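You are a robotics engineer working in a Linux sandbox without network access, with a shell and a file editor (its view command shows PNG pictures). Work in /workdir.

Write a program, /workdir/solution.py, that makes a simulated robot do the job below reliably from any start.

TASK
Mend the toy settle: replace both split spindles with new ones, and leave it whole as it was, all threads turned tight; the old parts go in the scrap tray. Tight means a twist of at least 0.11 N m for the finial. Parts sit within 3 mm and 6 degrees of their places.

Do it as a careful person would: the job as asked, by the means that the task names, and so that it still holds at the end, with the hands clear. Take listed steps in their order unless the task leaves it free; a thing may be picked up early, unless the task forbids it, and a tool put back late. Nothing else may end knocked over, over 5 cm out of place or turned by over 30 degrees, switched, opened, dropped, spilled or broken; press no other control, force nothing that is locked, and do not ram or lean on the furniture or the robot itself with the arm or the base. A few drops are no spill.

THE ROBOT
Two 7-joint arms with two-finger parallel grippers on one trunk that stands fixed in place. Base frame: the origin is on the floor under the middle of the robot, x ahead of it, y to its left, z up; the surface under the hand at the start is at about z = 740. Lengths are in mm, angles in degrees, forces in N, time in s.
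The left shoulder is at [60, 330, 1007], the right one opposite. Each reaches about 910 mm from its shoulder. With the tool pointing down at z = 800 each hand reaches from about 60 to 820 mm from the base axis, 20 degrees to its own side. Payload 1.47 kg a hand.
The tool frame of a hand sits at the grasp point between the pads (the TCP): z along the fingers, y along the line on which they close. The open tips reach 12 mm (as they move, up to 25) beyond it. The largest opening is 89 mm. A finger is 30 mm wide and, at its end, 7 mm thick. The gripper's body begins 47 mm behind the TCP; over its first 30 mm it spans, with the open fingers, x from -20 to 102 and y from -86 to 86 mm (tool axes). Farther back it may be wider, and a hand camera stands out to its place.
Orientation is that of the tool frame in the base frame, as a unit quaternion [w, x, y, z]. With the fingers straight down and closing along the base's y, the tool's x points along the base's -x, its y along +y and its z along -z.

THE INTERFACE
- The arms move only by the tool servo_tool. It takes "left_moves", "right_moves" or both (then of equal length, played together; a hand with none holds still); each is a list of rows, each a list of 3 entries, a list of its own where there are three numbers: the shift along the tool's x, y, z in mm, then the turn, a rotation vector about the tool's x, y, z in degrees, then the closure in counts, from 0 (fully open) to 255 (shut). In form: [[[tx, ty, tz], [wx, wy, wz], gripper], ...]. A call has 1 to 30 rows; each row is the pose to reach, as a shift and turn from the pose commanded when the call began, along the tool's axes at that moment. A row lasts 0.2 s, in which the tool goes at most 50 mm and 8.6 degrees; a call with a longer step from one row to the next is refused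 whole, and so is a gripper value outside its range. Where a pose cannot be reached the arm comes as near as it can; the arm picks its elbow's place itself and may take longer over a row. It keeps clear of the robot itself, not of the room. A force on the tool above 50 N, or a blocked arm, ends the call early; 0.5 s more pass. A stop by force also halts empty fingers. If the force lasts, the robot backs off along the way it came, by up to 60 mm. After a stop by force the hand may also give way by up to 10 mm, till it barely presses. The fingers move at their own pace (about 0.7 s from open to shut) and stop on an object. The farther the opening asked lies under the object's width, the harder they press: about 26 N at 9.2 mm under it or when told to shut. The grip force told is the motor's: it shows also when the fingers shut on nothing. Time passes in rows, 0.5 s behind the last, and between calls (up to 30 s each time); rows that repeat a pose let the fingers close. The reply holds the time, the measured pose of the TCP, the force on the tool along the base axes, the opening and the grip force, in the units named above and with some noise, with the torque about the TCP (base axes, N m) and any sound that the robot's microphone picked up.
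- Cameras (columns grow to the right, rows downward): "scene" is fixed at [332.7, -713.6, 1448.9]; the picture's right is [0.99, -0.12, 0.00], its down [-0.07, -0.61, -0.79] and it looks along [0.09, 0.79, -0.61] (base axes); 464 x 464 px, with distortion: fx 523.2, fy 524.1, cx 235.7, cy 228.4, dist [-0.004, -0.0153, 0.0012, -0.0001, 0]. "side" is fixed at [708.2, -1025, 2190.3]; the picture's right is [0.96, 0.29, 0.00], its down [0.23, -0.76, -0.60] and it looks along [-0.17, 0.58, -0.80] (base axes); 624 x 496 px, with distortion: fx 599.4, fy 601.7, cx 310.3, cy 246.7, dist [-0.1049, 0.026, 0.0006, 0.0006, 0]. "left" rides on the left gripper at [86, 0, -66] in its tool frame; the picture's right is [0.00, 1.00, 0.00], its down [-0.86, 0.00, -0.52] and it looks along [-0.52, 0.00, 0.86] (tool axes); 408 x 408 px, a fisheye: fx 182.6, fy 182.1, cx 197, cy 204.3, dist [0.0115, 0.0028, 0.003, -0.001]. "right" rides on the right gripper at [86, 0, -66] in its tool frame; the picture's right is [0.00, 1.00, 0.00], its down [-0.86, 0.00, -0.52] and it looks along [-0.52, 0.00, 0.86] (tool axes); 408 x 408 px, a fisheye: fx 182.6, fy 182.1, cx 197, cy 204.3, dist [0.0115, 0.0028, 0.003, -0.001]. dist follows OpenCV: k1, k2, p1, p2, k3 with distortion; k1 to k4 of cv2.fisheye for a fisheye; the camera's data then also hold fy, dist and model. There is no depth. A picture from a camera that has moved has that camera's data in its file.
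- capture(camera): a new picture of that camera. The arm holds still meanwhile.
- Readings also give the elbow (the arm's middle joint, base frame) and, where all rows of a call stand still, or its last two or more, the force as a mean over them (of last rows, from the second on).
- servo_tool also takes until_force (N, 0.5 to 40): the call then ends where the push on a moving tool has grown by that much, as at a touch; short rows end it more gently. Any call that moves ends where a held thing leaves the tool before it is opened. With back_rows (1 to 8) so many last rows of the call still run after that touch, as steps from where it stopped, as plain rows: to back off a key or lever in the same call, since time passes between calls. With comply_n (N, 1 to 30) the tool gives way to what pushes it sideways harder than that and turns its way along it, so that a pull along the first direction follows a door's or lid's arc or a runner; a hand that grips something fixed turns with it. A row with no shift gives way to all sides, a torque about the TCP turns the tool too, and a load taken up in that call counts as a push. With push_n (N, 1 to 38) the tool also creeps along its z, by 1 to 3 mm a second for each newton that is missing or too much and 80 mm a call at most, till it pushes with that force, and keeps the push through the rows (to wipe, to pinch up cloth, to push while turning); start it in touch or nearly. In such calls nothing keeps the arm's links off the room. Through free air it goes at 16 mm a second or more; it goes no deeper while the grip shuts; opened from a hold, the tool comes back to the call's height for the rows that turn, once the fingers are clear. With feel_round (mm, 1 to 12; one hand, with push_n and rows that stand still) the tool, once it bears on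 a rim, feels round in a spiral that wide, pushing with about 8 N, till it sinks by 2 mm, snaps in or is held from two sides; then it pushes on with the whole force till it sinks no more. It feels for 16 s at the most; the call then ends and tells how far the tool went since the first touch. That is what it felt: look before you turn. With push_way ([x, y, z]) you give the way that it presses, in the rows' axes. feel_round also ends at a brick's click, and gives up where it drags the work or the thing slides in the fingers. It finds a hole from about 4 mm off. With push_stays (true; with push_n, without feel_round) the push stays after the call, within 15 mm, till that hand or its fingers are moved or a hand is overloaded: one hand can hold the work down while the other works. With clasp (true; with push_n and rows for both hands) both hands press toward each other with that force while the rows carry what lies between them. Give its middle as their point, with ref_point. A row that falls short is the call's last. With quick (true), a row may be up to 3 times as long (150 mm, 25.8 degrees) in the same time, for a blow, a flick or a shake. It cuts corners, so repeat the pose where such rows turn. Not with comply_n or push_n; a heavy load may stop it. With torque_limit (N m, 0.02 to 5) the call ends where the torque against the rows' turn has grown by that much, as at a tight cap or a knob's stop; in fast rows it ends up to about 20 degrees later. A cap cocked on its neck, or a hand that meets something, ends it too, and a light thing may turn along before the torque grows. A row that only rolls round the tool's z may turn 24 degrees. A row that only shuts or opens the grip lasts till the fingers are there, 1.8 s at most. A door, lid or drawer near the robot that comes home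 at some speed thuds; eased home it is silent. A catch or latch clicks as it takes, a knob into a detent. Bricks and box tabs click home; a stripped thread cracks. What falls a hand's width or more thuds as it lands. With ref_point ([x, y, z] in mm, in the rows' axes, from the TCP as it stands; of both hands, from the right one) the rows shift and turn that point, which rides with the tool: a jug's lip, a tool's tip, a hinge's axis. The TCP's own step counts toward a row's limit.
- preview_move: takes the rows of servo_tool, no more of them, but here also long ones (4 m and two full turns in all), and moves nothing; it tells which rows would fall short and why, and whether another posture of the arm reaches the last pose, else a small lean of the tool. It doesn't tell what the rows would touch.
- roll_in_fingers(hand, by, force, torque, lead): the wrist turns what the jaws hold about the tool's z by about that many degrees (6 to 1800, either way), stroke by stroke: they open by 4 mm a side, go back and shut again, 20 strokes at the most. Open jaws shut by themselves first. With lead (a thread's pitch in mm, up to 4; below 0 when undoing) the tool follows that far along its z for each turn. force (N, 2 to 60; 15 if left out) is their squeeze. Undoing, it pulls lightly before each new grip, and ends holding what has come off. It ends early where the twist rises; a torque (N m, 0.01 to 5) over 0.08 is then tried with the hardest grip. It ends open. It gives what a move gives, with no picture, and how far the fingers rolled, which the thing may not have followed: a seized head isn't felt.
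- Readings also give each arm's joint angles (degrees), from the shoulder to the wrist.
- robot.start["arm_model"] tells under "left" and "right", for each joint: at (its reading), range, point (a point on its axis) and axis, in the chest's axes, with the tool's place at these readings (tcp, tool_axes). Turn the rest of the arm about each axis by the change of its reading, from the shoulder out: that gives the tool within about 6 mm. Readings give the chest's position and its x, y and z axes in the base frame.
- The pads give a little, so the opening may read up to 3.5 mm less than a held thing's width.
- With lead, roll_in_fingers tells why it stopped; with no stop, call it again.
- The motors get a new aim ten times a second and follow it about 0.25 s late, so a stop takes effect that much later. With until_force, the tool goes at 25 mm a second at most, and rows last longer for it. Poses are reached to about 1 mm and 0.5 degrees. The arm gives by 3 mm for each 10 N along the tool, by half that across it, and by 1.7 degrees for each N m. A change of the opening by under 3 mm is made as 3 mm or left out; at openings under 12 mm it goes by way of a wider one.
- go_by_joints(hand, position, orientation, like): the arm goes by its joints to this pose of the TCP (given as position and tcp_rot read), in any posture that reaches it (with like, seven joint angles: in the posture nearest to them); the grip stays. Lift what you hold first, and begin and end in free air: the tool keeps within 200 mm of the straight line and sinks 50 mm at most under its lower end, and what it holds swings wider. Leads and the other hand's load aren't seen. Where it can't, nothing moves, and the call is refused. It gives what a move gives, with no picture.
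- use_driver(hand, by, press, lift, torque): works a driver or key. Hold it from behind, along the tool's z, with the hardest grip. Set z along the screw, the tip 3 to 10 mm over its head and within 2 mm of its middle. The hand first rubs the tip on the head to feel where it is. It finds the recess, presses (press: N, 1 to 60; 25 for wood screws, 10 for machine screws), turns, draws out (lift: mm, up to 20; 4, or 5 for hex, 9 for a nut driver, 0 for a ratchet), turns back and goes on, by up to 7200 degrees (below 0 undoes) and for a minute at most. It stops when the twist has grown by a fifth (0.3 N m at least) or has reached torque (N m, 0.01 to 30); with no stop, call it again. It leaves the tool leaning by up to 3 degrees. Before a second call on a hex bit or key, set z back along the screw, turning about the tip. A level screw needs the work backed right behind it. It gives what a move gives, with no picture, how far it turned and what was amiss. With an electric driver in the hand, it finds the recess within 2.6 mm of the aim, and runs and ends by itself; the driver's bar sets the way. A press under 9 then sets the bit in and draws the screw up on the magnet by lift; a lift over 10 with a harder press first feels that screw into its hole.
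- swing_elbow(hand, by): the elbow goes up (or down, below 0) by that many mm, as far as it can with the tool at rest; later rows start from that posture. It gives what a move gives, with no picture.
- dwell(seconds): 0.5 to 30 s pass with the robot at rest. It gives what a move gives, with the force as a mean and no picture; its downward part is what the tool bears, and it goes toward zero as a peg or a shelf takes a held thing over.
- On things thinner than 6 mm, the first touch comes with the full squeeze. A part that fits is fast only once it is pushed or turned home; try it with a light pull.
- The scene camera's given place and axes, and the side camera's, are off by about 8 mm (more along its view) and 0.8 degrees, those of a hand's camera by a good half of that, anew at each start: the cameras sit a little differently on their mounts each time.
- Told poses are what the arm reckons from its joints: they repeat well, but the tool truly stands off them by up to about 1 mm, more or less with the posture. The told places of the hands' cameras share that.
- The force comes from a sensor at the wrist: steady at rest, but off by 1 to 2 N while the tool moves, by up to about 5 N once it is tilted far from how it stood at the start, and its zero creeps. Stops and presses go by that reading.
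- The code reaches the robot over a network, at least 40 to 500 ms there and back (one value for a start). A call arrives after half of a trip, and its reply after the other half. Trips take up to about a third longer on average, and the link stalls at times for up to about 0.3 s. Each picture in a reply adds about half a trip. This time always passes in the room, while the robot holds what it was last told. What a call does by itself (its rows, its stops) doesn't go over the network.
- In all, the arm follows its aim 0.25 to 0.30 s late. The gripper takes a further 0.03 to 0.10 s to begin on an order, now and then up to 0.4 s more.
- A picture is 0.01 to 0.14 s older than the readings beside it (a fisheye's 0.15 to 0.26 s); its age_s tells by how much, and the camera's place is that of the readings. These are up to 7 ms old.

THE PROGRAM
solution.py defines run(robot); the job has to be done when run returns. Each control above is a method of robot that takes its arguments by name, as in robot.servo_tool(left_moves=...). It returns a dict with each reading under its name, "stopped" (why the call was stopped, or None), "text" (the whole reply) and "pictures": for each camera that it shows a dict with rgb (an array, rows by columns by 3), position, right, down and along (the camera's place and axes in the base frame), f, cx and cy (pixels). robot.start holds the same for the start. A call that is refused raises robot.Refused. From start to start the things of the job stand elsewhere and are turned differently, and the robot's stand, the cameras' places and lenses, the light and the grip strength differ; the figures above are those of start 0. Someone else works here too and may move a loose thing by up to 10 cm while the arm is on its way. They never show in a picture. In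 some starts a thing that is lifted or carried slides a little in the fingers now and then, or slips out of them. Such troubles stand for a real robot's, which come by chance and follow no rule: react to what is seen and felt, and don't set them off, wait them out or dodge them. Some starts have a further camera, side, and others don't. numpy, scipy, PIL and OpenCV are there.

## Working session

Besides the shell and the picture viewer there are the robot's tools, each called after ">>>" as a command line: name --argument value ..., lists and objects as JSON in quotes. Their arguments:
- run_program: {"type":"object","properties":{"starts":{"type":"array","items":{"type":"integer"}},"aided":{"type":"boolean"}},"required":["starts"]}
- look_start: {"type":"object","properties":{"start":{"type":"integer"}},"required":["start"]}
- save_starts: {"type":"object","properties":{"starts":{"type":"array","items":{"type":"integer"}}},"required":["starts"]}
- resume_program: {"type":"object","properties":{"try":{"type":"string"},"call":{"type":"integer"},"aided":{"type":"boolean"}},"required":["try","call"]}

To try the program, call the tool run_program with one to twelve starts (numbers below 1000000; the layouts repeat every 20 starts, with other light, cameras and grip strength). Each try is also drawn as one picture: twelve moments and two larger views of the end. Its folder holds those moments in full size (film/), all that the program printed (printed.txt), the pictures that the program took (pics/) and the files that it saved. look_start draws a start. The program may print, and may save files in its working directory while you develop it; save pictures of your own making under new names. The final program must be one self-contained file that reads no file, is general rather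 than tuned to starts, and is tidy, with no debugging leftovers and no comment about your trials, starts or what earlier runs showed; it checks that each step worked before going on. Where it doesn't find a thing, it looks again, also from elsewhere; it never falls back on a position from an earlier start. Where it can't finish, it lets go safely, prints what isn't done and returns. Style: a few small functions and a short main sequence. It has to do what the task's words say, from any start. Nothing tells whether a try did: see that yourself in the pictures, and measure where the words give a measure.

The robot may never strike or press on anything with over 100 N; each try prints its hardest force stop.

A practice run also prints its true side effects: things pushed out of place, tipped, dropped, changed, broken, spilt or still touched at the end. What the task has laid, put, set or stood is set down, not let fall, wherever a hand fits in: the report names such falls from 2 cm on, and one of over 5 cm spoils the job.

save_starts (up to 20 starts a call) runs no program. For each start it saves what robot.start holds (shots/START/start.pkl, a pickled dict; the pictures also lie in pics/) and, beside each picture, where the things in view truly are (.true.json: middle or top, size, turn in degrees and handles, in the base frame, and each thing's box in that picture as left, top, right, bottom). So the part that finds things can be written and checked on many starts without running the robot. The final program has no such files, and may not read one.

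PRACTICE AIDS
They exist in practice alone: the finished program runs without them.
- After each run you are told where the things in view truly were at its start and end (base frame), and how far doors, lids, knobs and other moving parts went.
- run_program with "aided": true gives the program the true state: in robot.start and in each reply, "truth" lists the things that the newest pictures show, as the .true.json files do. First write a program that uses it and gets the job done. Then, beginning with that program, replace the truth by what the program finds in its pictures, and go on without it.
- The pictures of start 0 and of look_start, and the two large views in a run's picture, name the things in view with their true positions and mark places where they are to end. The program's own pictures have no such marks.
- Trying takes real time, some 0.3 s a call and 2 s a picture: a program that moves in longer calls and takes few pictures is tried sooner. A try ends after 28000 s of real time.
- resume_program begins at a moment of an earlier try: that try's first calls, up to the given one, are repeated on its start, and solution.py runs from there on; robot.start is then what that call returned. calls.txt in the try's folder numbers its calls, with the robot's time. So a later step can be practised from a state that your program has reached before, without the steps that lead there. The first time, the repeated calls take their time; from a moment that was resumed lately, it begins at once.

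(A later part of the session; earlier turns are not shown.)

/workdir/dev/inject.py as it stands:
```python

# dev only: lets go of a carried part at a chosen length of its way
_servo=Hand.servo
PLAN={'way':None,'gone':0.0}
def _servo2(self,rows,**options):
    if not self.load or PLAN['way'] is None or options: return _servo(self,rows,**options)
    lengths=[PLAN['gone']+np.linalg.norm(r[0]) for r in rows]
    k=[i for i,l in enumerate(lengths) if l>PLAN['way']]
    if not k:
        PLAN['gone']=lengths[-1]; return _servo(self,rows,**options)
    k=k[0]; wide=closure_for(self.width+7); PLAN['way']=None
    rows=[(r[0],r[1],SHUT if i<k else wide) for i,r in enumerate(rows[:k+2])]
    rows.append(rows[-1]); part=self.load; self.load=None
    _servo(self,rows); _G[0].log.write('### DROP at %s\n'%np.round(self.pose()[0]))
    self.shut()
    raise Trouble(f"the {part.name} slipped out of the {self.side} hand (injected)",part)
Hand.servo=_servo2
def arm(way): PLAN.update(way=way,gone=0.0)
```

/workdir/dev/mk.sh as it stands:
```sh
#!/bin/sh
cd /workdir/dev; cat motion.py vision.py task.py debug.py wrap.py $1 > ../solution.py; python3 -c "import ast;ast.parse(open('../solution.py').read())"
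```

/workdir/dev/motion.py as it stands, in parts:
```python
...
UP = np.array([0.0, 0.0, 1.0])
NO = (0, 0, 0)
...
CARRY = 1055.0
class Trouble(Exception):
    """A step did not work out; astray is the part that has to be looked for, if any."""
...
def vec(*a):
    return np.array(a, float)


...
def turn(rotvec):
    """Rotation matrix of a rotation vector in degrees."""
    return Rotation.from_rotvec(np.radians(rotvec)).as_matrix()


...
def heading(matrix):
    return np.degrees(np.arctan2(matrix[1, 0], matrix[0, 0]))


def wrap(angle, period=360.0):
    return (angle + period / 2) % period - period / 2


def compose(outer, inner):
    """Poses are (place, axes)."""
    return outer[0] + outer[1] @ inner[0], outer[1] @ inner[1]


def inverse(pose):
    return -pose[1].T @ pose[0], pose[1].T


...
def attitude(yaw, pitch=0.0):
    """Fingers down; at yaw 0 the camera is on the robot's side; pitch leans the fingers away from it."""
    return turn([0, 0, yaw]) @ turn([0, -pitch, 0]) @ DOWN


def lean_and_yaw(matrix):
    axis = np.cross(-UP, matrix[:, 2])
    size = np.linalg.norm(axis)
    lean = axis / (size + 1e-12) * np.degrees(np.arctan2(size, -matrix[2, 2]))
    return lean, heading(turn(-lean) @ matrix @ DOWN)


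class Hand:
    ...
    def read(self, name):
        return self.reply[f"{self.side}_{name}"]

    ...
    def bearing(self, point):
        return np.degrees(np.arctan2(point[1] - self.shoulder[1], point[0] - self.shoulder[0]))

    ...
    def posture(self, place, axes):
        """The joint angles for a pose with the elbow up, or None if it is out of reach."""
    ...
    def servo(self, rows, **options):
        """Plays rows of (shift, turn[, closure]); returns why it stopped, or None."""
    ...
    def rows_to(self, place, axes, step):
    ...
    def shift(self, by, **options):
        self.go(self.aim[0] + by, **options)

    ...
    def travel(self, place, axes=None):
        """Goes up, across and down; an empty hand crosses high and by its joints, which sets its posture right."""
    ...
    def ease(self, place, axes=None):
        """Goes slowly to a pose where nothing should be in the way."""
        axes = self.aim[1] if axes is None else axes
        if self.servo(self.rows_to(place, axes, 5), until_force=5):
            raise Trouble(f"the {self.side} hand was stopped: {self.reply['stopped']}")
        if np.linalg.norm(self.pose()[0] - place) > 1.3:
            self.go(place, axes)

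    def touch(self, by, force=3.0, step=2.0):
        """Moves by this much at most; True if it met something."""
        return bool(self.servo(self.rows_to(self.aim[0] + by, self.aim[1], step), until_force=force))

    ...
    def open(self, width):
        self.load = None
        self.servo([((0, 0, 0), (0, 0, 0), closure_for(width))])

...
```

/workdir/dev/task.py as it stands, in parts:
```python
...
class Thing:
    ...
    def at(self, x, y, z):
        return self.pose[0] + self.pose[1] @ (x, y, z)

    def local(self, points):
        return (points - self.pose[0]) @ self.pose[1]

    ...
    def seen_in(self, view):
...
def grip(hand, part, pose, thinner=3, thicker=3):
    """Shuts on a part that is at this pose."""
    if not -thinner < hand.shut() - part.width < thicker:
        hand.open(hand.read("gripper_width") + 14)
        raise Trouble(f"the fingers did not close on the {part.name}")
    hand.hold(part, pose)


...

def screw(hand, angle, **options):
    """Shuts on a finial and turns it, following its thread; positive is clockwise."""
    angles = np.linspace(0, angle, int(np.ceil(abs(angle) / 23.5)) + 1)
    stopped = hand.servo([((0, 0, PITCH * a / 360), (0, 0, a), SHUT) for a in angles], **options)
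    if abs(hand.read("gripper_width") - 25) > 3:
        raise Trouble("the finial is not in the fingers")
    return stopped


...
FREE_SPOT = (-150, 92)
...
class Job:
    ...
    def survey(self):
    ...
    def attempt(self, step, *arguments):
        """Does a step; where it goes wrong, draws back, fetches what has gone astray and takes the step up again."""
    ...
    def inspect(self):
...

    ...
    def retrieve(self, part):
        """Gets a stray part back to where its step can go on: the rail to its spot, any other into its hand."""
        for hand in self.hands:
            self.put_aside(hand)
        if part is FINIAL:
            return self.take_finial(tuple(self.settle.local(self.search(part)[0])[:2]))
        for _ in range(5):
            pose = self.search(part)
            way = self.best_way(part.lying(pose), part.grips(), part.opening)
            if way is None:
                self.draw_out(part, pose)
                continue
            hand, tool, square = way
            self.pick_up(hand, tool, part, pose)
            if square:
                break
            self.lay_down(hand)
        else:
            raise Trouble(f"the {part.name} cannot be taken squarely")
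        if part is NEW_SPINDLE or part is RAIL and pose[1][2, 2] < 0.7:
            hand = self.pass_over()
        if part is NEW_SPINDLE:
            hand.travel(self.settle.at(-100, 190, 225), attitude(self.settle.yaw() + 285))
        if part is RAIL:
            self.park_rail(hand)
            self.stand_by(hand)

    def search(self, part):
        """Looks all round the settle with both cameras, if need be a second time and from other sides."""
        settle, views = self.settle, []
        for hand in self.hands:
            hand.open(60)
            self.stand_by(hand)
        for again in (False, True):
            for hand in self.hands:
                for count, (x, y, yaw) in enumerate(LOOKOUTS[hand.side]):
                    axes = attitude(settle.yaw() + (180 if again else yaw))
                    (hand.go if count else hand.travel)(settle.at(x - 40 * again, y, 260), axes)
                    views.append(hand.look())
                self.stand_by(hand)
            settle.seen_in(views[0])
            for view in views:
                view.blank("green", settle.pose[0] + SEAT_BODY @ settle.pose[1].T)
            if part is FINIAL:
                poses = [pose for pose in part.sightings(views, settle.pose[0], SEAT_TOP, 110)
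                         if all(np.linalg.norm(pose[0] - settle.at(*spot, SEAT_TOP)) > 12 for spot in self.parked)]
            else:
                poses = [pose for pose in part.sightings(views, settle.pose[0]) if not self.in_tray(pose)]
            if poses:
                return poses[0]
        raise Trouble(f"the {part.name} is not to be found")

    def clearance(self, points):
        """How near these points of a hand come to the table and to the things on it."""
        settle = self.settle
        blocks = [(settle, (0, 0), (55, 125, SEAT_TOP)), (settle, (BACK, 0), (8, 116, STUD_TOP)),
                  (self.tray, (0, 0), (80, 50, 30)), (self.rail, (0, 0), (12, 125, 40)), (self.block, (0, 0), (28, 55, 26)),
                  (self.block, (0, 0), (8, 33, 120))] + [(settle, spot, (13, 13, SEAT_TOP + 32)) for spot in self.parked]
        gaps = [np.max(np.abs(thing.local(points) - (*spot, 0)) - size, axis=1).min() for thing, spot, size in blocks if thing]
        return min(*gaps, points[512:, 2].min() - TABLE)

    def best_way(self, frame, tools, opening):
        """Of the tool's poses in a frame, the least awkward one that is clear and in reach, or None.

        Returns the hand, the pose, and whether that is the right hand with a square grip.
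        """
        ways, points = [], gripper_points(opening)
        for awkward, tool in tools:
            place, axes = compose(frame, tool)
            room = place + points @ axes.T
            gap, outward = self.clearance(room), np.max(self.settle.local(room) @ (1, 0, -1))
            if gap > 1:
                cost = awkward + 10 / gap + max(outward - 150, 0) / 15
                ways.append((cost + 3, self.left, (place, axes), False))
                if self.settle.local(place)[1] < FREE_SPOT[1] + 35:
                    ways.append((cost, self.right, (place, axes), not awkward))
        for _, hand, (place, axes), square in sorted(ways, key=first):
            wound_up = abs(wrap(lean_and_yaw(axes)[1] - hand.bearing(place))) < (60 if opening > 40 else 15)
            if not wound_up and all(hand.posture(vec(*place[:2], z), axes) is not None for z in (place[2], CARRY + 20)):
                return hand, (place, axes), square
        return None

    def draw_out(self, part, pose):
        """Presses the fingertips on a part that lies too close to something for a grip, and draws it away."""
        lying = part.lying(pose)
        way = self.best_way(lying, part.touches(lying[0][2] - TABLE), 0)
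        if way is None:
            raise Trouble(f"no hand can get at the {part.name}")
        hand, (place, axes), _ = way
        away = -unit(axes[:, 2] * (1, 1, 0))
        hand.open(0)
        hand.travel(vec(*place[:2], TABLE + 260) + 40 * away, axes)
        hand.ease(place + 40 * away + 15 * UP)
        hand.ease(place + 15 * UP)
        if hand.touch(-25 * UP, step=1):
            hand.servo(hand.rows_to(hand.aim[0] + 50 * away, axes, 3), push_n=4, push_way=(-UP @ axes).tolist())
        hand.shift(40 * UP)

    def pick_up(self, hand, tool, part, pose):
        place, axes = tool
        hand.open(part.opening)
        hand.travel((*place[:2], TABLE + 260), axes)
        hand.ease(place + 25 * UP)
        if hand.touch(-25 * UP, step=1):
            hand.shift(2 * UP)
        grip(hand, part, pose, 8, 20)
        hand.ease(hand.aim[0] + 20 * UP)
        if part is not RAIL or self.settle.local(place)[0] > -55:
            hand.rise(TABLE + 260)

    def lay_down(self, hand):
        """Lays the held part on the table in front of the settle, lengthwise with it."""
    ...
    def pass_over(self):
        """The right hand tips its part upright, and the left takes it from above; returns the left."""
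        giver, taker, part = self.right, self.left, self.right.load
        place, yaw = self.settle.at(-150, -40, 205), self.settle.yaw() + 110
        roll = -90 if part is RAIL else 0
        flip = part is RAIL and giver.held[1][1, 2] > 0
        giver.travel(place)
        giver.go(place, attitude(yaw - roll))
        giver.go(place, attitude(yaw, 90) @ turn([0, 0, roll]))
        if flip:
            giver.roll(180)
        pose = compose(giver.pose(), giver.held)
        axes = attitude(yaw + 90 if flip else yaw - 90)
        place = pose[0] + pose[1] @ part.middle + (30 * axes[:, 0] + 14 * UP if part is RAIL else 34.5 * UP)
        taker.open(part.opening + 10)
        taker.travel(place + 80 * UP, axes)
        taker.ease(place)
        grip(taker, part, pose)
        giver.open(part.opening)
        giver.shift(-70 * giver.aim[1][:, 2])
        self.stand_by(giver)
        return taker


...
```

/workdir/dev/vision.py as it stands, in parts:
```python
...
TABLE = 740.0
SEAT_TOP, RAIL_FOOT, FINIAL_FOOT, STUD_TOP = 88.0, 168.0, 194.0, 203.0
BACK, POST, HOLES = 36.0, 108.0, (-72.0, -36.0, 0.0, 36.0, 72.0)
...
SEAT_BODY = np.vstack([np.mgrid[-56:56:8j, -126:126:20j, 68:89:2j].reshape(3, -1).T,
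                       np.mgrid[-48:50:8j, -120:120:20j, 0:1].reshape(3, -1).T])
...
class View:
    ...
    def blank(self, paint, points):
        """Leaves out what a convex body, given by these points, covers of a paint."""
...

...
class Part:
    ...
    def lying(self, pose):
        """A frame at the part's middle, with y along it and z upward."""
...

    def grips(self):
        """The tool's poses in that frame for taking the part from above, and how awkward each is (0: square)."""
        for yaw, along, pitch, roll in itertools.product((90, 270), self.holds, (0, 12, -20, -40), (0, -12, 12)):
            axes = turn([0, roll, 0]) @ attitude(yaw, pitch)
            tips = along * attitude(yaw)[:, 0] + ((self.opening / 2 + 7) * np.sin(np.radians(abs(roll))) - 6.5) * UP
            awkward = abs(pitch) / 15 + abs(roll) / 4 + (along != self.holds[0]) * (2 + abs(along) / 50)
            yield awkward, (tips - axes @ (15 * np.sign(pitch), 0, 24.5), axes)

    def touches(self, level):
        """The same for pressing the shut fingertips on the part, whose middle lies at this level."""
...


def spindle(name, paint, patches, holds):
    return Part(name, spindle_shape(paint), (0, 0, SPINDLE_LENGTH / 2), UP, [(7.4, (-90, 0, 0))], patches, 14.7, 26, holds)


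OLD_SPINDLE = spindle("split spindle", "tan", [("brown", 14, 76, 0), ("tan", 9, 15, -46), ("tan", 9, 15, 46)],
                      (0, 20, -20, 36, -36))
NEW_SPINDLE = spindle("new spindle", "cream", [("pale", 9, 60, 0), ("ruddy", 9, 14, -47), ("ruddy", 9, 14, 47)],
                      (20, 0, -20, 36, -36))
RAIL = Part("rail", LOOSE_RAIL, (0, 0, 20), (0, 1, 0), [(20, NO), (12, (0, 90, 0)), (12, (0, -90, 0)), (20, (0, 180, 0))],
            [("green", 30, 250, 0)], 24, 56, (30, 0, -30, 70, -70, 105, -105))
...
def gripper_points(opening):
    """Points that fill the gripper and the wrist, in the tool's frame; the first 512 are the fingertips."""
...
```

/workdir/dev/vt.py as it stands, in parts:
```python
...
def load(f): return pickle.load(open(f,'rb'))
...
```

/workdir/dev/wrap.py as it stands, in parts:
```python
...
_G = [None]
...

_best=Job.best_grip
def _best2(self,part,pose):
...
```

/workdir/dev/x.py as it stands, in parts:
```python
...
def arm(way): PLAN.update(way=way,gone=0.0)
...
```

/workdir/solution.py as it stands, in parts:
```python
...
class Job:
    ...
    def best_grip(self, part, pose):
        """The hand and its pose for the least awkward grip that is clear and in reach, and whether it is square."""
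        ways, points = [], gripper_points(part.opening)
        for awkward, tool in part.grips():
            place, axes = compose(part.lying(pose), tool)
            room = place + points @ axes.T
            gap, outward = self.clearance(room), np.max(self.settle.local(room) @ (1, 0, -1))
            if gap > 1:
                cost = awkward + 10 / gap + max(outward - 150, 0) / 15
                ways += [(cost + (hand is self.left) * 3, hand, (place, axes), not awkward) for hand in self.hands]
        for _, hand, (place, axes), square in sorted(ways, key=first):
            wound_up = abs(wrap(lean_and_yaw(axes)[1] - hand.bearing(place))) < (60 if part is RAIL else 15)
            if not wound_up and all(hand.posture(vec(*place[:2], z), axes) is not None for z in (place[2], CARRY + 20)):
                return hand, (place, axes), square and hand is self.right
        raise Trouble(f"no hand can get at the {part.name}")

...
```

```bash
cd /workdir/dev; python3 - <<'E'
def sub(f,a,b):
    t=open(f).read(); assert t.count(a)==1,(f,a,t.count(a)); open(f,'w').write(t.replace(a,b))
sub('task.py','''            settle.seen_in(views[0])
            for view in views:
                view.blank("green", settle.pose[0] + SEAT_BODY @ settle.pose[1].T)
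''','''            settle.seen_in(views[0])
            for view in views if part is RAIL else ():
                view.blank("green", settle.pose[0] + SEAT_BODY @ settle.pose[1].T)
''')
sub('task.py','''        for _ in range(5):
            pose = self.search(part)
            way = self.best_way(part.lying(pose), part.grips(), part.opening)
''','''        if part is RAIL:
            self.rail = None
        for _ in range(5):
            pose = self.search(part)
            way = self.best_way(part, pose, part.grips(), part.opening)
''')
sub('task.py','''    def best_way(self, frame, tools, opening):
        """Of the tool's poses in a frame, the least awkward one that is clear and in reach, or None.
''','''    def best_way(self, part, pose, tools, opening):
        """Of these poses of the tool at a lying part, the least awkward one that is clear and in reach, or None.
''')
sub('task.py','compose(frame, tool)','compose(part.lying(pose), tool)')
sub('task.py','(60 if opening > 40 else 15)','(60 if part is RAIL else 15)')
sub('task.py','''        lying = part.lying(pose)
        way = self.best_way(lying, part.touches(lying[0][2] - TABLE), 0)
''','''        way = self.best_way(part, pose, part.touches(part.lying(pose)[0][2] - TABLE), 0)
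''')
sub('task.py','self.settle.at(-150, -40, 205)','self.settle.at(-150, -40, 220)')
t=open('wrap.py').read(); a=t.index('_best=Job.best_grip')
t=t[:a]+'''_best=Job.best_way
def _best2(self,part,pose,tools,opening):
    m,A=part.lying(pose); T=[t for t in (_G[0].__dict__.get('truth') or []) if 'centre' in t]
    near=min(T,key=lambda t:np.linalg.norm(vec(*t['centre'])-m)) if T else None
    if opening: print('   seen',part.name,self.settle.local(m).round(0),'yaw %.0f slope %.0f up %.2f'%(heading(A),np.degrees(np.arcsin(A[2,1])),pose[1][2,2]),near and (vec(*near['centre'])-m).round(1))
    way=_best(self,part,pose,tools,opening)
    if way:
        hand,tool,square=way; rel=compose(inverse((m,A)),tool); lean,yaw=lean_and_yaw(rel[1])
        print('   grip' if opening else '   touch',hand.side,square,rel[0].round(0),'lean',lean.round(0),'yaw %.0f'%yaw,'call',_G[0]._n)
    return way
Job.best_way=_best2
'''
open('wrap.py','w').write(t)
E
cat > x5.py <<'E'
CALLS,SECS=900,1700
def _run(robot):
    rng=np.random.default_rng(int(abs(robot.start['left_position'][0]*977+robot.start['right_position'][1]*131)))
    job=Job(robot); L,R=job.hands; settle=job.settle
    way=rng.uniform(115,190) if rng.random()<0.7 else rng.uniform(190,260)
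    print('way',way)
    try:
        job.survey()
        job.attempt(job.loosen_finials)
        for y in (-POST, POST): job.attempt(job.take_off_finial, y)
        arm(way)
        job.attempt(job.take_off_rail)
        arm(None)
        job.attempt(job.put_on_rail)
        job.inspect(); print('DONE',[(t['centre'],t['yaw'],t['tilt']) for t in robot.truth if t['name'] in('crest rail','toy settle seat')])
    except (Trouble,robot.Refused) as why: print('FAILED',why)
E
cat inject.py x5.py > x.py; sh mk.sh x.py
cat > o1.py <<'E'
exec(open('vt.py').read()); exec(open('task.py').read())
class Rb: 
    start=load('../shots/1/start.pkl'); Refused=KeyError
job=Job(Rb)
for sx,sy in ((410,40),(410,140),(510,140),(510,40)):
  job.settle.pose=(vec(sx,sy,740),np.eye(3)); job.parked={(-33,92),(-33,-92)}
  for part,x,y,yaw,rest in ((RAIL,-66,-15,0,1),(RAIL,-69,-15,0,2),(RAIL,-70,-30,0,0),(RAIL,-85,-30,15,0),(RAIL,-95,-30,0,1),(RAIL,-116,-30,0,1),(RAIL,-145,-100,0,1),(NEW_SPINDLE,79,-27,-8,0),(NEW_SPINDLE,90,-27,-8,0),(NEW_SPINDLE,100,-27,-8,0),(NEW_SPINDLE,-150,92,0,0),(OLD_SPINDLE,-70,0,0,0),(OLD_SPINDLE,0,-140,90,0)):
    pose=compose((job.settle.at(x,y,0),turn([0,0,yaw])),part.rests[rest]); out=[]
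    for tools,op in ((part.grips(),part.opening),(part.touches(part.lying(pose)[0][2]-TABLE),0)):
        w=job.best_way(part,pose,tools,op)
        if w:
            rel=compose(inverse(part.lying(pose)),w[1]); lean,yw=lean_and_yaw(rel[1]); out.append(f'{w[0].side} {w[2]} {rel[0].round(0)} lean {lean.round(0)} yaw {yw:.0f}')
        else: out.append(None)
    print(sx,sy,part.name,x,y,rest,out)
E
export OMP_NUM_THREADS=1; time python3 o1.py
```

```text
410 40 rail -66 -15 1 [None, None]
410 40 rail -69 -15 2 [None, None]
410 40 rail -70 -30 0 [None, None]
410 40 rail -85 -30 0 ['right False [-5. 70. 25.] lean [ -0. -12.   0.] yaw -90', 'right True [-7.  0. 49.] lean [ -0. -35.   0.] yaw 180']
410 40 rail -95 -30 1 ['right False [   0. -109.   22.] lean [40. -0.  0.] yaw -90', 'right True [-7.  0. 41.] lean [ -0. -35.   0.] yaw 180']
410 40 rail -116 -30 1 ['right False [-5. 30. 25.] lean [  0. -12.   0.] yaw -90', 'right True [-7.  0. 41.] lean [ -0. -35.   0.] yaw 180']
410 40 rail -145 -100 1 ['right True [ 0. 30. 18.] lean [ 0. -0.  0.] yaw -90', 'right True [-7.  0. 41.] lean [ -0. -35.   0.] yaw 180']
410 40 new spindle 79 -27 0 [None, 'right False [-1. 20. 36.] lean [ 0. 20. -0.] yaw 180']
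410 40 new spindle 90 -27 0 [None, 'right False [-1.  0. 36.] lean [ 0. 20. -0.] yaw 180']
410 40 new spindle 100 -27 0 ['left False [ 6. 30. 25.] lean [-20.  12.   0.] yaw 92', 'right False [-1.  0. 36.] lean [ 0. 20. -0.] yaw 180']
410 40 new spindle -150 92 0 ['right True [  0. -20.  18.] lean [ 0. -0.  0.] yaw 90', 'right True [-7.  0. 36.] lean [ -0. -35.   0.] yaw 180']
410 40 split spindle -70 0 0 [None, None]
410 40 split spindle 0 -140 0 [None, None]
410 140 rail -66 -15 1 [None, None]
410 140 rail -69 -15 2 [None, None]
410 140 rail -70 -30 0 [None, None]
410 140 rail -85 -30 0 ['right False [-5. 70. 25.] lean [ -0. -12.   0.] yaw -90', 'right True [-7.  0. 49.] lean [ -0. -35.   0.] yaw 180']
410 140 rail -95 -30 1 ['right False [   0. -109.   22.] lean [40. -0.  0.] yaw -90', 'right True [-7.  0. 41.] lean [ -0. -35.   0.] yaw 180']
410 140 rail -116 -30 1 ['right False [-5. 30. 25.] lean [  0. -12.   0.] yaw -90', 'right True [-7.  0. 41.] lean [ -0. -35.   0.] yaw 180']
410 140 rail -145 -100 1 ['right True [ 0. 30. 18.] lean [ 0. -0.  0.] yaw -90', 'right True [-7.  0. 41.] lean [ -0. -35.   0.] yaw 180']
410 140 new spindle 79 -27 0 [None, 'left False [-1. 20. 36.] lean [ 0. 20. -0.] yaw 180']
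410 140 new spindle 90 -27 0 [None, 'left False [-1.  0. 36.] lean [ 0. 20. -0.] yaw 180']
410 140 new spindle 100 -27 0 ['left False [ 6. 30. 25.] lean [-20.  12.   0.] yaw 92', 'left False [-1. -0. 36.] lean [ 0. 20. -0.] yaw 180']
410 140 new spindle -150 92 0 ['right True [  0. -20.  18.] lean [ 0. -0.  0.] yaw 90', 'right True [-7.  0. 36.] lean [ -0. -35.   0.] yaw 180']
410 140 split spindle -70 0 0 [None, None]
410 140 split spindle 0 -140 0 [None, None]
510 140 rail -66 -15 1 [None, None]
510 140 rail -69 -15 2 [None, None]
510 140 rail -70 -30 0 [None, None]
510 140 rail -85 -30 0 ['right False [-5. 70. 25.] lean [ -0. -12.   0.] yaw -90', 'right True [-7.  0. 49.] lean [ -0. -35.   0.] yaw 180']
510 140 rail -95 -30 1 ['right False [   0. -109.   22.] lean [40. -0.  0.] yaw -90', 'right True [-7.  0. 41.] lean [ -0. -35.   0.] yaw 180']
510 140 rail -116 -30 1 ['right False [-5. 30. 25.] lean [  0. -12.   0.] yaw -90', 'right True [-7.  0. 41.] lean [ -0. -35.   0.] yaw 180']
510 140 rail -145 -100 1 ['right True [ 0. 30. 18.] lean [ 0. -0.  0.] yaw -90', 'right True [-7.  0. 41.] lean [ -0. -35.   0.] yaw 180']
510 140 new spindle 79 -27 0 [None, None]
510 140 new spindle 90 -27 0 [None, None]
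510 140 new spindle 100 -27 0 ['left False [ 6. 30. 25.] lean [-20.  12.   0.] yaw 92', None]
510 140 new spindle -150 92 0 ['right True [  0. -20.  18.] lean [ 0. -0.  0.] yaw 90', 'right True [-7.  0. 36.] lean [ -0. -35.   0.] yaw 180']
510 140 split spindle -70 0 0 [None, None]
510 140 split spindle 0 -140 0 [None, None]
510 40 rail -66 -15 1 [None, None]
510 40 rail -69 -15 2 [None, None]
510 40 rail -70 -30 0 [None, None]
510 40 rail -85 -30 0 ['right False [-5. 70. 25.] lean [ -0. -12.   0.] yaw -90', 'right True [-7.  0. 49.] lean [ -0. -35.   0.] yaw 180']
510 40 rail -95 -30 1 ['right False [   0. -109.   22.] lean [40. -0.  0.] yaw -90', 'right True [-7.  0. 41.] lean [ -0. -35.   0.] yaw 180']
510 40 rail -116 -30 1 ['right False [-5. 30. 25.] lean [  0. -12.   0.] yaw -90', 'right True [-7.  0. 41.] lean [ -0. -35.   0.] yaw 180']
510 40 rail -145 -100 1 ['right True [ 0. 30. 18.] lean [ 0. -0.  0.] yaw -90', 'right True [-7.  0. 41.] lean [ -0. -35.   0.] yaw 180']
510 40 new spindle 79 -27 0 [None, None]
510 40 new spindle 90 -27 0 [None, None]
510 40 new spindle 100 -27 0 ['left False [ 6. 40. 25.] lean [-40.  10.   0.] yaw 94', None]
510 40 new spindle -150 92 0 ['right True [  0. -20.  18.] lean [ 0. -0.  0.] yaw 90', 'right True [-7.  0. 36.] lean [ -0. -35.   0.] yaw 180']
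510 40 split spindle -70 0 0 [None, None]
510 40 split spindle 0 -140 0 [None, None]
real	0m21.354s
user	0m20.619s
sys	0m0.209s
```

```bash
cd /workdir/dev; python3 - <<'E'
def sub(f,a,b):
    t=open(f).read(); assert t.count(a)==1,(f,a,t.count(a)); open(f,'w').write(t.replace(a,b))
def between(f,a,b,new):
    t=open(f).read(); i=t.index(a); j=t.index(b,i); open(f,'w').write(t[:i]+new+t[j:])
between('vision.py','    def grips(self):','def spindle(name','''    def ways(self, pose):
        """Ways to get at the lying part: how awkward each is (0: a square grip), the tool's pose, and the drag.

        With a drag the fingers don't grip: their shut tips press on the part and draw it away by that much.
        """
        lying = self.lying(pose)
        for yaw, along, pitch, roll in itertools.product((90, 270), self.holds, (0, 12, -20, -40), (0, -12, 12)):
            axes = turn([0, roll, 0]) @ attitude(yaw, pitch)
            tips = along * attitude(yaw)[:, 0] + ((self.opening / 2 + 7) * np.sin(np.radians(abs(roll))) - 6.5) * UP
            awkward = abs(pitch) / 15 + abs(roll) / 4 + (along != self.holds[0]) * (2 + abs(along) / 50)
            yield awkward, compose(lying, (tips - axes @ (15 * np.sign(pitch), 0, 24.5), axes)), np.zeros(3)
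        for yaw, along, pitch in itertools.product((0, 180), (0, 20, -20), (-42, 20)):
            axes = attitude(yaw, pitch)
            away = -np.sign(axes[0, 2])
            place = (7 * away, along, lying[0][2] - TABLE) - axes @ (15 * np.sign(pitch), 0, 24.5)
            yield 7 + abs(along) / 10, compose(lying, (place, axes)), 45 * away * lying[1][:, 0]


''')
between('task.py','''            way = self.best_way(part, pose, part.grips()''','''        else:
            raise Trouble(f"the {part.name} cannot be taken''','''            hand, tool, drag, square = self.best_way(part, pose)
            if drag.any():
                draw_out(hand, *tool, drag)
                continue
            self.pick_up(hand, *tool, part, pose)
            if square:
                break
            self.lay_down(hand)
''')
between('task.py','    def clearance(self, points):','        hand.open(part.opening)\n        hand.travel((*place[:2], TABLE + 260), axes)','''    def clearance(self, points):
        """How near these points of a hand come to the table and to the things on it."""
        settle = self.settle
        blocks = [(settle, (0, 0, 78), (55, 125, 10)), (settle, NO, (44, 120, 68)), (settle, (BACK, 0, 0), (8, 116, STUD_TOP)),
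                  (self.tray, NO, (80, 50, 30)), (self.rail, NO, (12, 125, 40)),
                  (self.block, NO, (28, 55, 26)), (self.block, NO, (8, 33, 120))]
        blocks += [(settle, (*spot, SEAT_TOP), (13, 13, 32)) for spot in self.parked]
        gaps = [np.max(np.abs(thing.local(points) - middle) - size, axis=1).min() for thing, middle, size in blocks if thing]
        return min(*gaps, points[512:, 2].min() - TABLE)

    def best_way(self, part, pose):
        """The least awkward way to get at a lying part that is clear and in reach.

        Returns the hand, the tool's pose, the drag, and whether it is the right hand with a square grip.
        """
        ways, shut, apart = [], gripper_points(0), gripper_points(part.opening)
        for awkward, (place, axes), drag in part.ways(pose):
            room = place + (shut if drag.any() else apart) @ axes.T
            gap, outward = min(self.clearance(room), self.clearance(room + drag)), np.max(self.settle.local(room) @ (1, 0, -1))
            if gap > 1:
                cost = awkward + 10 / gap + max(outward - 150, 0) / 15
                ways.append((cost + 3, self.left, (place, axes), drag, False))
                if self.settle.local(place)[1] < FREE_SPOT[1] + 35:
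                    ways.append((cost, self.right, (place, axes), drag, not awkward))
        for _, hand, (place, axes), drag, square in sorted(ways, key=first):
            wound_up = abs(wrap(lean_and_yaw(axes)[1] - hand.bearing(place))) < (60 if part is RAIL else 15)
            if not wound_up and all(hand.posture(vec(*place[:2], z), axes) is not None for z in (place[2], CARRY + 20)):
                return hand, (place, axes), drag, square
        raise Trouble(f"no hand can get at the {part.name}")

    def pick_up(self, hand, place, axes, part, pose):
''')
sub('task.py','''def screw(hand, angle''','''def draw_out(hand, place, axes, drag):
    """Presses the shut fingertips on a part at this pose, and draws it along the table."""
    hand.open(0)
    hand.travel(vec(*place[:2], TABLE + 260) + drag, axes)
    hand.ease(place + drag + 12 * UP)
    hand.ease(place + 12 * UP)
    if hand.touch(-20 * UP, step=1):
        hand.servo(hand.rows_to(hand.aim[0] + drag, axes, 3), push_n=4, push_way=(-UP @ axes).tolist())
    hand.shift(20 * UP + drag / 2)


def screw(hand, angle''')
t=open('wrap.py').read(); a=t.index('_best=Job.best_way')
t=t[:a]+'''_best=Job.best_way
def _best2(self,part,pose):
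    m,A=part.lying(pose); T=[t for t in (_G[0].__dict__.get('truth') or []) if 'centre' in t]
    near=min(T,key=lambda t:np.linalg.norm(vec(*t['centre'])-m)) if T else None
    print('   seen',part.name,self.settle.local(m).round(0),'yaw %.0f slope %.0f up %.2f'%(heading(A),np.degrees(np.arcsin(A[2,1])),pose[1][2,2]),near and (vec(*near['centre'])-m).round(1))
    hand,tool,drag,square=way=_best(self,part,pose)
    rel=compose(inverse((m,A)),tool); lean,yaw=lean_and_yaw(rel[1])
    print('   drag' if drag.any() else '   grip',hand.side,square,rel[0].round(0),'lean',lean.round(0),'yaw %.0f'%yaw,'call',_G[0]._n)
    return way
Job.best_way=_best2
'''
open('wrap.py','w').write(t)
between('o1.py','    for tools,op in','    print(sx','''    try:
        w=job.best_way(part,pose); rel=compose(inverse(part.lying(pose)),w[1]); lean,yw=lean_and_yaw(rel[1]); out=f'{w[0].side} {w[2].round(0)} {w[3]} {rel[0].round(0)} lean {lean.round(0)} yaw {yw:.0f}'
    except Trouble: pass
''')
E
export OMP_NUM_THREADS=1; sed -i 's/((410,40),(410,140),(510,140),(510,40))/((410,40),(510,140))/' o1.py; time python3 o1.py; sh mk.sh x.py
```

```text
410 40 rail -66 -15 1 right [-45.  -0.  -0.] False [-12.   0.  40.] lean [ -0. -42.   0.] yaw 180
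410 40 rail -69 -15 2 right [-45.  -0.  -0.] False [-12.   0.  40.] lean [ -0. -42.   0.] yaw 180
410 40 rail -70 -30 0 right [-45.  -0.  -0.] False [-12.   0.  48.] lean [ -0. -42.   0.] yaw 180
410 40 rail -85 -30 0 right [-43. -12.   0.] False [-12.   0.  48.] lean [ -0. -42.   0.] yaw 180
410 40 rail -95 -30 1 right [-45.  -0.  -0.] False [-12.   0.  40.] lean [ -0. -42.   0.] yaw 180
410 40 rail -116 -30 1 right [0. 0. 0.] False [-5. 30. 25.] lean [  0. -12.   0.] yaw -90
410 40 rail -145 -100 1 right [0. 0. 0.] True [ 0. 30. 18.] lean [ 0. -0.  0.] yaw -90
410 40 new spindle 79 -27 0 right [45. -6.  0.] False [ 1.  0. 36.] lean [ 0. 20. -0.] yaw 180
410 40 new spindle 90 -27 0 right [45. -6.  0.] False [ 1.  0. 36.] lean [ 0. 20. -0.] yaw 180
410 40 new spindle 100 -27 0 right [45. -6.  0.] False [ 1.  0. 36.] lean [ 0. 20. -0.] yaw 180
410 40 new spindle -150 92 0 right [0. 0. 0.] True [  0. -20.  18.] lean [ 0. -0.  0.] yaw 90
410 40 split spindle -70 0 0 right [-45.  -0.  -0.] False [-12.   0.  36.] lean [ -0. -42.   0.] yaw 180
410 40 split spindle 0 -140 0 right [ -0. -45.   0.] False [-12.   0.  36.] lean [ -0. -42.   0.] yaw 180
510 140 rail -66 -15 1 right [-45.  -0.  -0.] False [-12.   0.  40.] lean [ -0. -42.   0.] yaw 180
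510 140 rail -69 -15 2 right [-45.  -0.  -0.] False [-12.   0.  40.] lean [ -0. -42.   0.] yaw 180
510 140 rail -70 -30 0 right [-45.  -0.  -0.] False [-12.   0.  48.] lean [ -0. -42.   0.] yaw 180
510 140 rail -85 -30 0 right [-43. -12.   0.] False [-12.  -0.  48.] lean [ -0. -42.   0.] yaw 180
510 140 rail -95 -30 1 right [-45.  -0.  -0.] False [-12.   0.  40.] lean [ -0. -42.   0.] yaw 180
510 140 rail -116 -30 1 right [0. 0. 0.] False [-5. 30. 25.] lean [  0. -12.   0.] yaw -90
510 140 rail -145 -100 1 right [0. 0. 0.] True [ 0. 30. 18.] lean [ 0. -0.  0.] yaw -90
510 140 new spindle 79 -27 0 []
510 140 new spindle 90 -27 0 []
510 140 new spindle 100 -27 0 left [0. 0. 0.] False [ 6. 30. 25.] lean [-20.  12.   0.] yaw 92
510 140 new spindle -150 92 0 right [0. 0. 0.] True [  0. -20.  18.] lean [ 0. -0.  0.] yaw 90
510 140 split spindle -70 0 0 right [-45.  -0.  -0.] False [-12.   0.  36.] lean [ -0. -42.   0.] yaw 180
510 140 split spindle 0 -140 0 right [ -0. -45.   0.] False [-12.   0.  36.] lean [ -0. -42.   0.] yaw 180
real	0m15.677s
user	0m15.435s
sys	0m0.083s
```

>>> run_program --starts '[0,1,2,3,4,6,8,9,11,13,15,17]' --aided true

```text
start 0: the program ran to its end; ended at 577 s after 319 calls; force stops 0; side effects: none; picture: runs/027_start0/film.png
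truly, at the start (base frame, mm): toy settle seat middle [410.0, 40.0, 841.0], turned -90.0 degrees; cream spindle middle [446.0, 112.0, 867.0], turned -90.0 degrees; cream spindle middle [490.0, 295.0, 805.0], turned -90.0 degrees; cream spindle middle [446.0, 40.0, 867.0], turned -90.0 degrees; cream spindle middle [446.0, 4.0, 867.0], turned -90.0 degrees; cream spindle middle [490.0, 245.0, 805.0], turned -90.0 degrees; crest rail middle [446.0, 40.0, 928.0], turned -90.0 degrees; finial middle [446.0, 148.0, 950.0], turned -90.0 degrees; finial middle [446.0, -68.0, 950.0], turned -90.0 degrees; split spindle middle [446.0, 76.0, 867.0], turned -90.0 degrees; split spindle middle [446.0, -32.0, 867.0], turned -90.0 degrees; scrap top [517.0, -221.0, 745.0], turned -75.0 degrees; stubby wax brush middle [315.0, -300.0, 783.0], turned -90.0 degrees; spindle block middle [490.0, 270.0, 753.0], turned -90.0 degrees; scrap tray middle [517.0, -221.0, 755.0], turned -75.0 degrees
truly, at the end (base frame, mm): toy settle seat middle [410.0, 40.0, 841.0], turned -90.0 degrees; cream spindle middle [446.0, 112.0, 867.0], turned -90.0 degrees; cream spindle middle [490.0, 295.0, 805.0], turned -90.0 degrees; cream spindle middle [446.0, 40.0, 867.0], turned -90.0 degrees; cream spindle middle [446.0, 4.0, 867.0], turned -90.0 degrees; cream spindle middle [490.0, 245.0, 805.0], turned -90.0 degrees; crest rail middle [446.0, 40.0, 928.0], turned -90.0 degrees; finial middle [379.0, 132.0, 844.0], turned 110.0 degrees; finial middle [378.0, -51.0, 844.0], turned 131.0 degrees; split spindle middle [446.0, 76.0, 867.0], turned -90.0 degrees; split spindle middle [446.0, -32.0, 867.0], turned -90.0 degrees; scrap top [517.0, -221.0, 745.0], turned -75.0 degrees; stubby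 wax brush middle [315.0, -300.0, 783.0], turned -90.0 degrees; brown wax pot middle [355.0, -360.0, 766.0], turned -90.0 degrees; white wax pot middle [355.0, -440.0, 766.0], turned -90.0 degrees; yellow wax pot middle [355.0, -520.0, 766.0], turned -90.0 degrees
way 220.90952336057842
   (trouble t=309.6 call 171: the rail slipped out of the left hand (injected) in attempt.take_off_rail.go)
the rail slipped out of the left hand (injected)
   seen rail [-117.  -38.   20.] yaw -1 slope 0 up 1.00 [-0.6  0.  -0. ]
   grip right False [-5. 30. 25.] lean [ -0. -12.   0.] yaw -90 call 214
   seen rail [-140.  -99.   20.] yaw -1 slope 0 up 1.00 [ 0.4 -0.8 -0. ]
   grip right True [ 0. 30. 18.] lean [ 0.  0. -0.] yaw -90 call 268
DONE [([410.0, 40.0, 841.0], -90.0, 0), ([446.0, 40.0, 928.0], -90.0, 0)]
t 576.4 calls 319 real 697

start 1: the program ran to its end; ended at 889 s after 497 calls; force stops 2, the hardest at 57 N; side effects: none; picture: runs/027_start1/film.png
truly, at the start (base frame, mm): toy settle seat middle [410.0, 40.0, 841.0], turned -90.0 degrees; cream spindle middle [446.0, 112.0, 867.0], turned -90.0 degrees; cream spindle middle [511.0, 286.0, 805.0], turned -84.0 degrees; cream spindle middle [446.0, 40.0, 867.0], turned -90.0 degrees; cream spindle middle [446.0, 4.0, 867.0], turned -90.0 degrees; cream spindle middle [516.0, 236.0, 805.0], turned -84.0 degrees; crest rail middle [446.0, 40.0, 928.0], turned -90.0 degrees; finial middle [446.0, 148.0, 950.0], turned -90.0 degrees; finial middle [446.0, -68.0, 950.0], turned -90.0 degrees; split spindle middle [446.0, 76.0, 867.0], turned -90.0 degrees; split spindle middle [446.0, -32.0, 867.0], turned -90.0 degrees; scrap top [517.0, -249.0, 745.0], turned -101.0 degrees; stubby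 wax brush middle [315.0, -300.0, 783.0], turned -90.0 degrees
truly, at the end (base frame, mm): toy settle seat middle [411.0, 39.0, 841.0], turned -89.0 degrees; cream spindle middle [446.0, 111.0, 867.0], turned -89.0 degrees; cream spindle middle [511.0, 286.0, 805.0], turned -84.0 degrees; cream spindle middle [447.0, 40.0, 867.0], turned -89.0 degrees; cream spindle middle [448.0, 4.0, 867.0], turned -89.0 degrees; cream spindle middle [516.0, 236.0, 805.0], turned -84.0 degrees; crest rail middle [448.0, 39.0, 928.0], turned -89.0 degrees; finial middle [379.0, 130.0, 844.0], turned 122.0 degrees; finial middle [428.0, -59.0, 841.0], turned 126.0 degrees; split spindle middle [447.0, 75.0, 867.0], turned -89.0 degrees; split spindle middle [449.0, -32.0, 867.0], turned -89.0 degrees; scrap top [517.0, -249.0, 745.0], turned -101.0 degrees; stubby wax brush middle [315.0, -300.0, 783.0], turned -90.0 degrees; brown wax pot middle [355.0, -360.0, 766.0], turned -90.0 degrees; white wax pot middle [355.0, -440.0, 766.0], turned -90.0 degrees; yellow wax pot middle [355.0, -520.0, 766.0], turned -90.0 degrees
5 -0.2 -0. ]
   drag right False [-12.   0.  40.] lean [ -0. -42.   0.] yaw 180 call 215
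   seen rail [-125.  -26.   12.] yaw 9 slope -0 up 0.00 [-0.6 -0.4 -0. ]
   grip right False [-5. 30. 25.] lean [  0. -12.   0.] yaw -90 call 265
   (trouble t=485.9 call 273: the fingers did not close on the rail in retrieve.pick_up.grip)
the fingers did not close on the rail
   seen rail [-118.   36.   12.] yaw 9 slope -0 up 0.00 [ 0.  -0.4 -0. ]
   grip right False [-5. 30. 25.] lean [  0. -12.   0.] yaw -90 call 316
   seen rail [-147.  -99.   12.] yaw -0 slope -0 up -0.00 [-0.3 -0.2  0. ]
   grip right True [ 0. 30. 18.] lean [ 0.  0. -0.] yaw -90 call 370
   (trouble t=713.2 call 391: the right hand was stopped on its way: stopped in row 7 (left hand): the force on the tool passed its limit at 57 N (the readings are from after the stop); the commanded pose is now the measured one in pass_over.shift.go)
the right hand was stopped on its way: stopped in row 7 (left hand): the force on the tool passed its limit at 57 N (the readings are from after the stop); the commanded pose is now the measured one
   (trouble t=716.6 call 393: the right hand was stopped on its way up: stopped in row 1 (right hand): the held thing left the tool; the commanded pose is now the measured one in attempt.draw_back.rise)
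the right hand was stopped on its way up: stopped in row 1 (right hand): the held thing left the tool; the commanded pose is now the measured one
   (trouble t=718.1 call 394: the right hand was stopped on its way up: stopped in row 4 (left hand): the force on the tool passed its limit at 50 N (the readings are from after the stop); the commanded pose is now the measured one in attempt.draw_back.rise)
the right hand was stopped on its way up: stopped in row 4 (left hand): the force on the tool passed its limit at 50 N (the readings are from after the stop); the commanded pose is now the measured one
   (trouble t=721.2 call 396: the left hand was stopped on its way: stopped in row 5 (right hand): the held thing left the tool; the commanded pose is now the measured one in put_aside.travel.go)
the left hand was stopped on its way: stopped in row 5 (right hand): the held thing left the tool; the commanded pose is now the measured one
   seen rail [-149.   86.   20.] yaw 1 slope -0 up 1.00 [-0.5 -0.1  0. ]
   grip right True [ 0. 30. 18.] lean [-0. -0.  0.] yaw -90 call 446
DONE [([411.0, 39.0, 841.0], -89.0, 0), ([448.0, 39.0, 928.0], -89.0, 0)]
t 889.2 calls 497 real 1134

start 2: the program ran to its end; ended at 486 s after 283 calls; force stops 0; side effects: none; picture: runs/027_start2/film.png
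truly, at the start (base frame, mm): toy settle seat middle [410.0, 40.0, 841.0], turned -90.0 degrees; cream spindle middle [446.0, 112.0, 867.0], turned -90.0 degrees; cream spindle middle [511.0, 289.0, 805.0], turned -88.0 degrees; cream spindle middle [446.0, 40.0, 867.0], turned -90.0 degrees; cream spindle middle [446.0, 4.0, 867.0], turned -90.0 degrees; cream spindle middle [513.0, 239.0, 805.0], turned -88.0 degrees; crest rail middle [446.0, 40.0, 928.0], turned -90.0 degrees; finial middle [446.0, 148.0, 950.0], turned -90.0 degrees; finial middle [446.0, -68.0, 950.0], turned -90.0 degrees; split spindle middle [446.0, 76.0, 867.0], turned -90.0 degrees; split spindle middle [446.0, -32.0, 867.0], turned -90.0 degrees; scrap top [540.0, -211.0, 745.0], turned -98.0 degrees; stubby wax brush middle [315.0, -300.0, 783.0], turned -90.0 degrees; scrap tray middle [540.0, -211.0, 755.0], turned -98.0 degrees
truly, at the end (base frame, mm): toy settle seat middle [410.0, 39.0, 841.0], turned -89.0 degrees; cream spindle middle [445.0, 112.0, 867.0], turned -89.0 degrees; cream spindle middle [511.0, 289.0, 805.0], turned -88.0 degrees; cream spindle middle [446.0, 40.0, 867.0], turned -89.0 degrees; cream spindle middle [446.0, 4.0, 867.0], turned -89.0 degrees; cream spindle middle [513.0, 239.0, 805.0], turned -88.0 degrees; crest rail middle [446.0, 39.0, 928.0], turned -89.0 degrees; finial middle [380.0, 130.0, 844.0], turned 111.0 degrees; finial middle [395.0, -51.0, 844.0], turned 131.0 degrees; split spindle middle [445.0, 76.0, 867.0], turned -89.0 degrees; split spindle middle [447.0, -32.0, 867.0], turned -89.0 degrees; scrap top [540.0, -211.0, 745.0], turned -98.0 degrees; stubby wax brush middle [315.0, -300.0, 783.0], turned -90.0 degrees; brown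 wax pot middle [355.0, -360.0, 766.0], turned -90.0 degrees; white wax pot middle [355.0, -440.0, 766.0], turned -90.0 degrees; yellow wax pot middle [355.0, -520.0, 766.0], turned -90.0 degrees
way 122.91279610229677
   (trouble t=291.3 call 172: the rail slipped out of the left hand (injected) in attempt.take_off_rail.go)
the rail slipped out of the left hand (injected)
   seen rail [-196.  -32.   12.] yaw -13 slope -0 up 0.00 [ 1.5 -0.5 -0. ]
   grip right True [ 0. 30. 18.] lean [ 0.  0. -0.] yaw -90 call 215
DONE [([410.0, 39.0, 841.0], -89.0, 0), ([446.0, 39.0, 928.0], -89.0, 0)]
t 485.5 calls 283 real 572

start 3: the program ran to its end; ended at 578 s after 318 calls; force stops 0; side effects: none; picture: runs/027_start3/film.png
truly, at the start (base frame, mm): toy settle seat middle [410.0, 40.0, 841.0], turned -90.0 degrees; cream spindle middle [446.0, 112.0, 867.0], turned -90.0 degrees; cream spindle middle [523.0, 281.0, 805.0], turned -84.0 degrees; cream spindle middle [446.0, 40.0, 867.0], turned -90.0 degrees; cream spindle middle [446.0, 4.0, 867.0], turned -90.0 degrees; cream spindle middle [528.0, 232.0, 805.0], turned -84.0 degrees; crest rail middle [446.0, 40.0, 928.0], turned -90.0 degrees; finial middle [446.0, 148.0, 950.0], turned -90.0 degrees; finial middle [446.0, -68.0, 950.0], turned -90.0 degrees; split spindle middle [446.0, 76.0, 867.0], turned -90.0 degrees; split spindle middle [446.0, -32.0, 867.0], turned -90.0 degrees; scrap top [575.0, -246.0, 745.0], turned -70.0 degrees; stubby wax brush middle [315.0, -300.0, 783.0], turned -90.0 degrees; spindle block middle [525.0, 256.0, 753.0], turned -84.0 degrees
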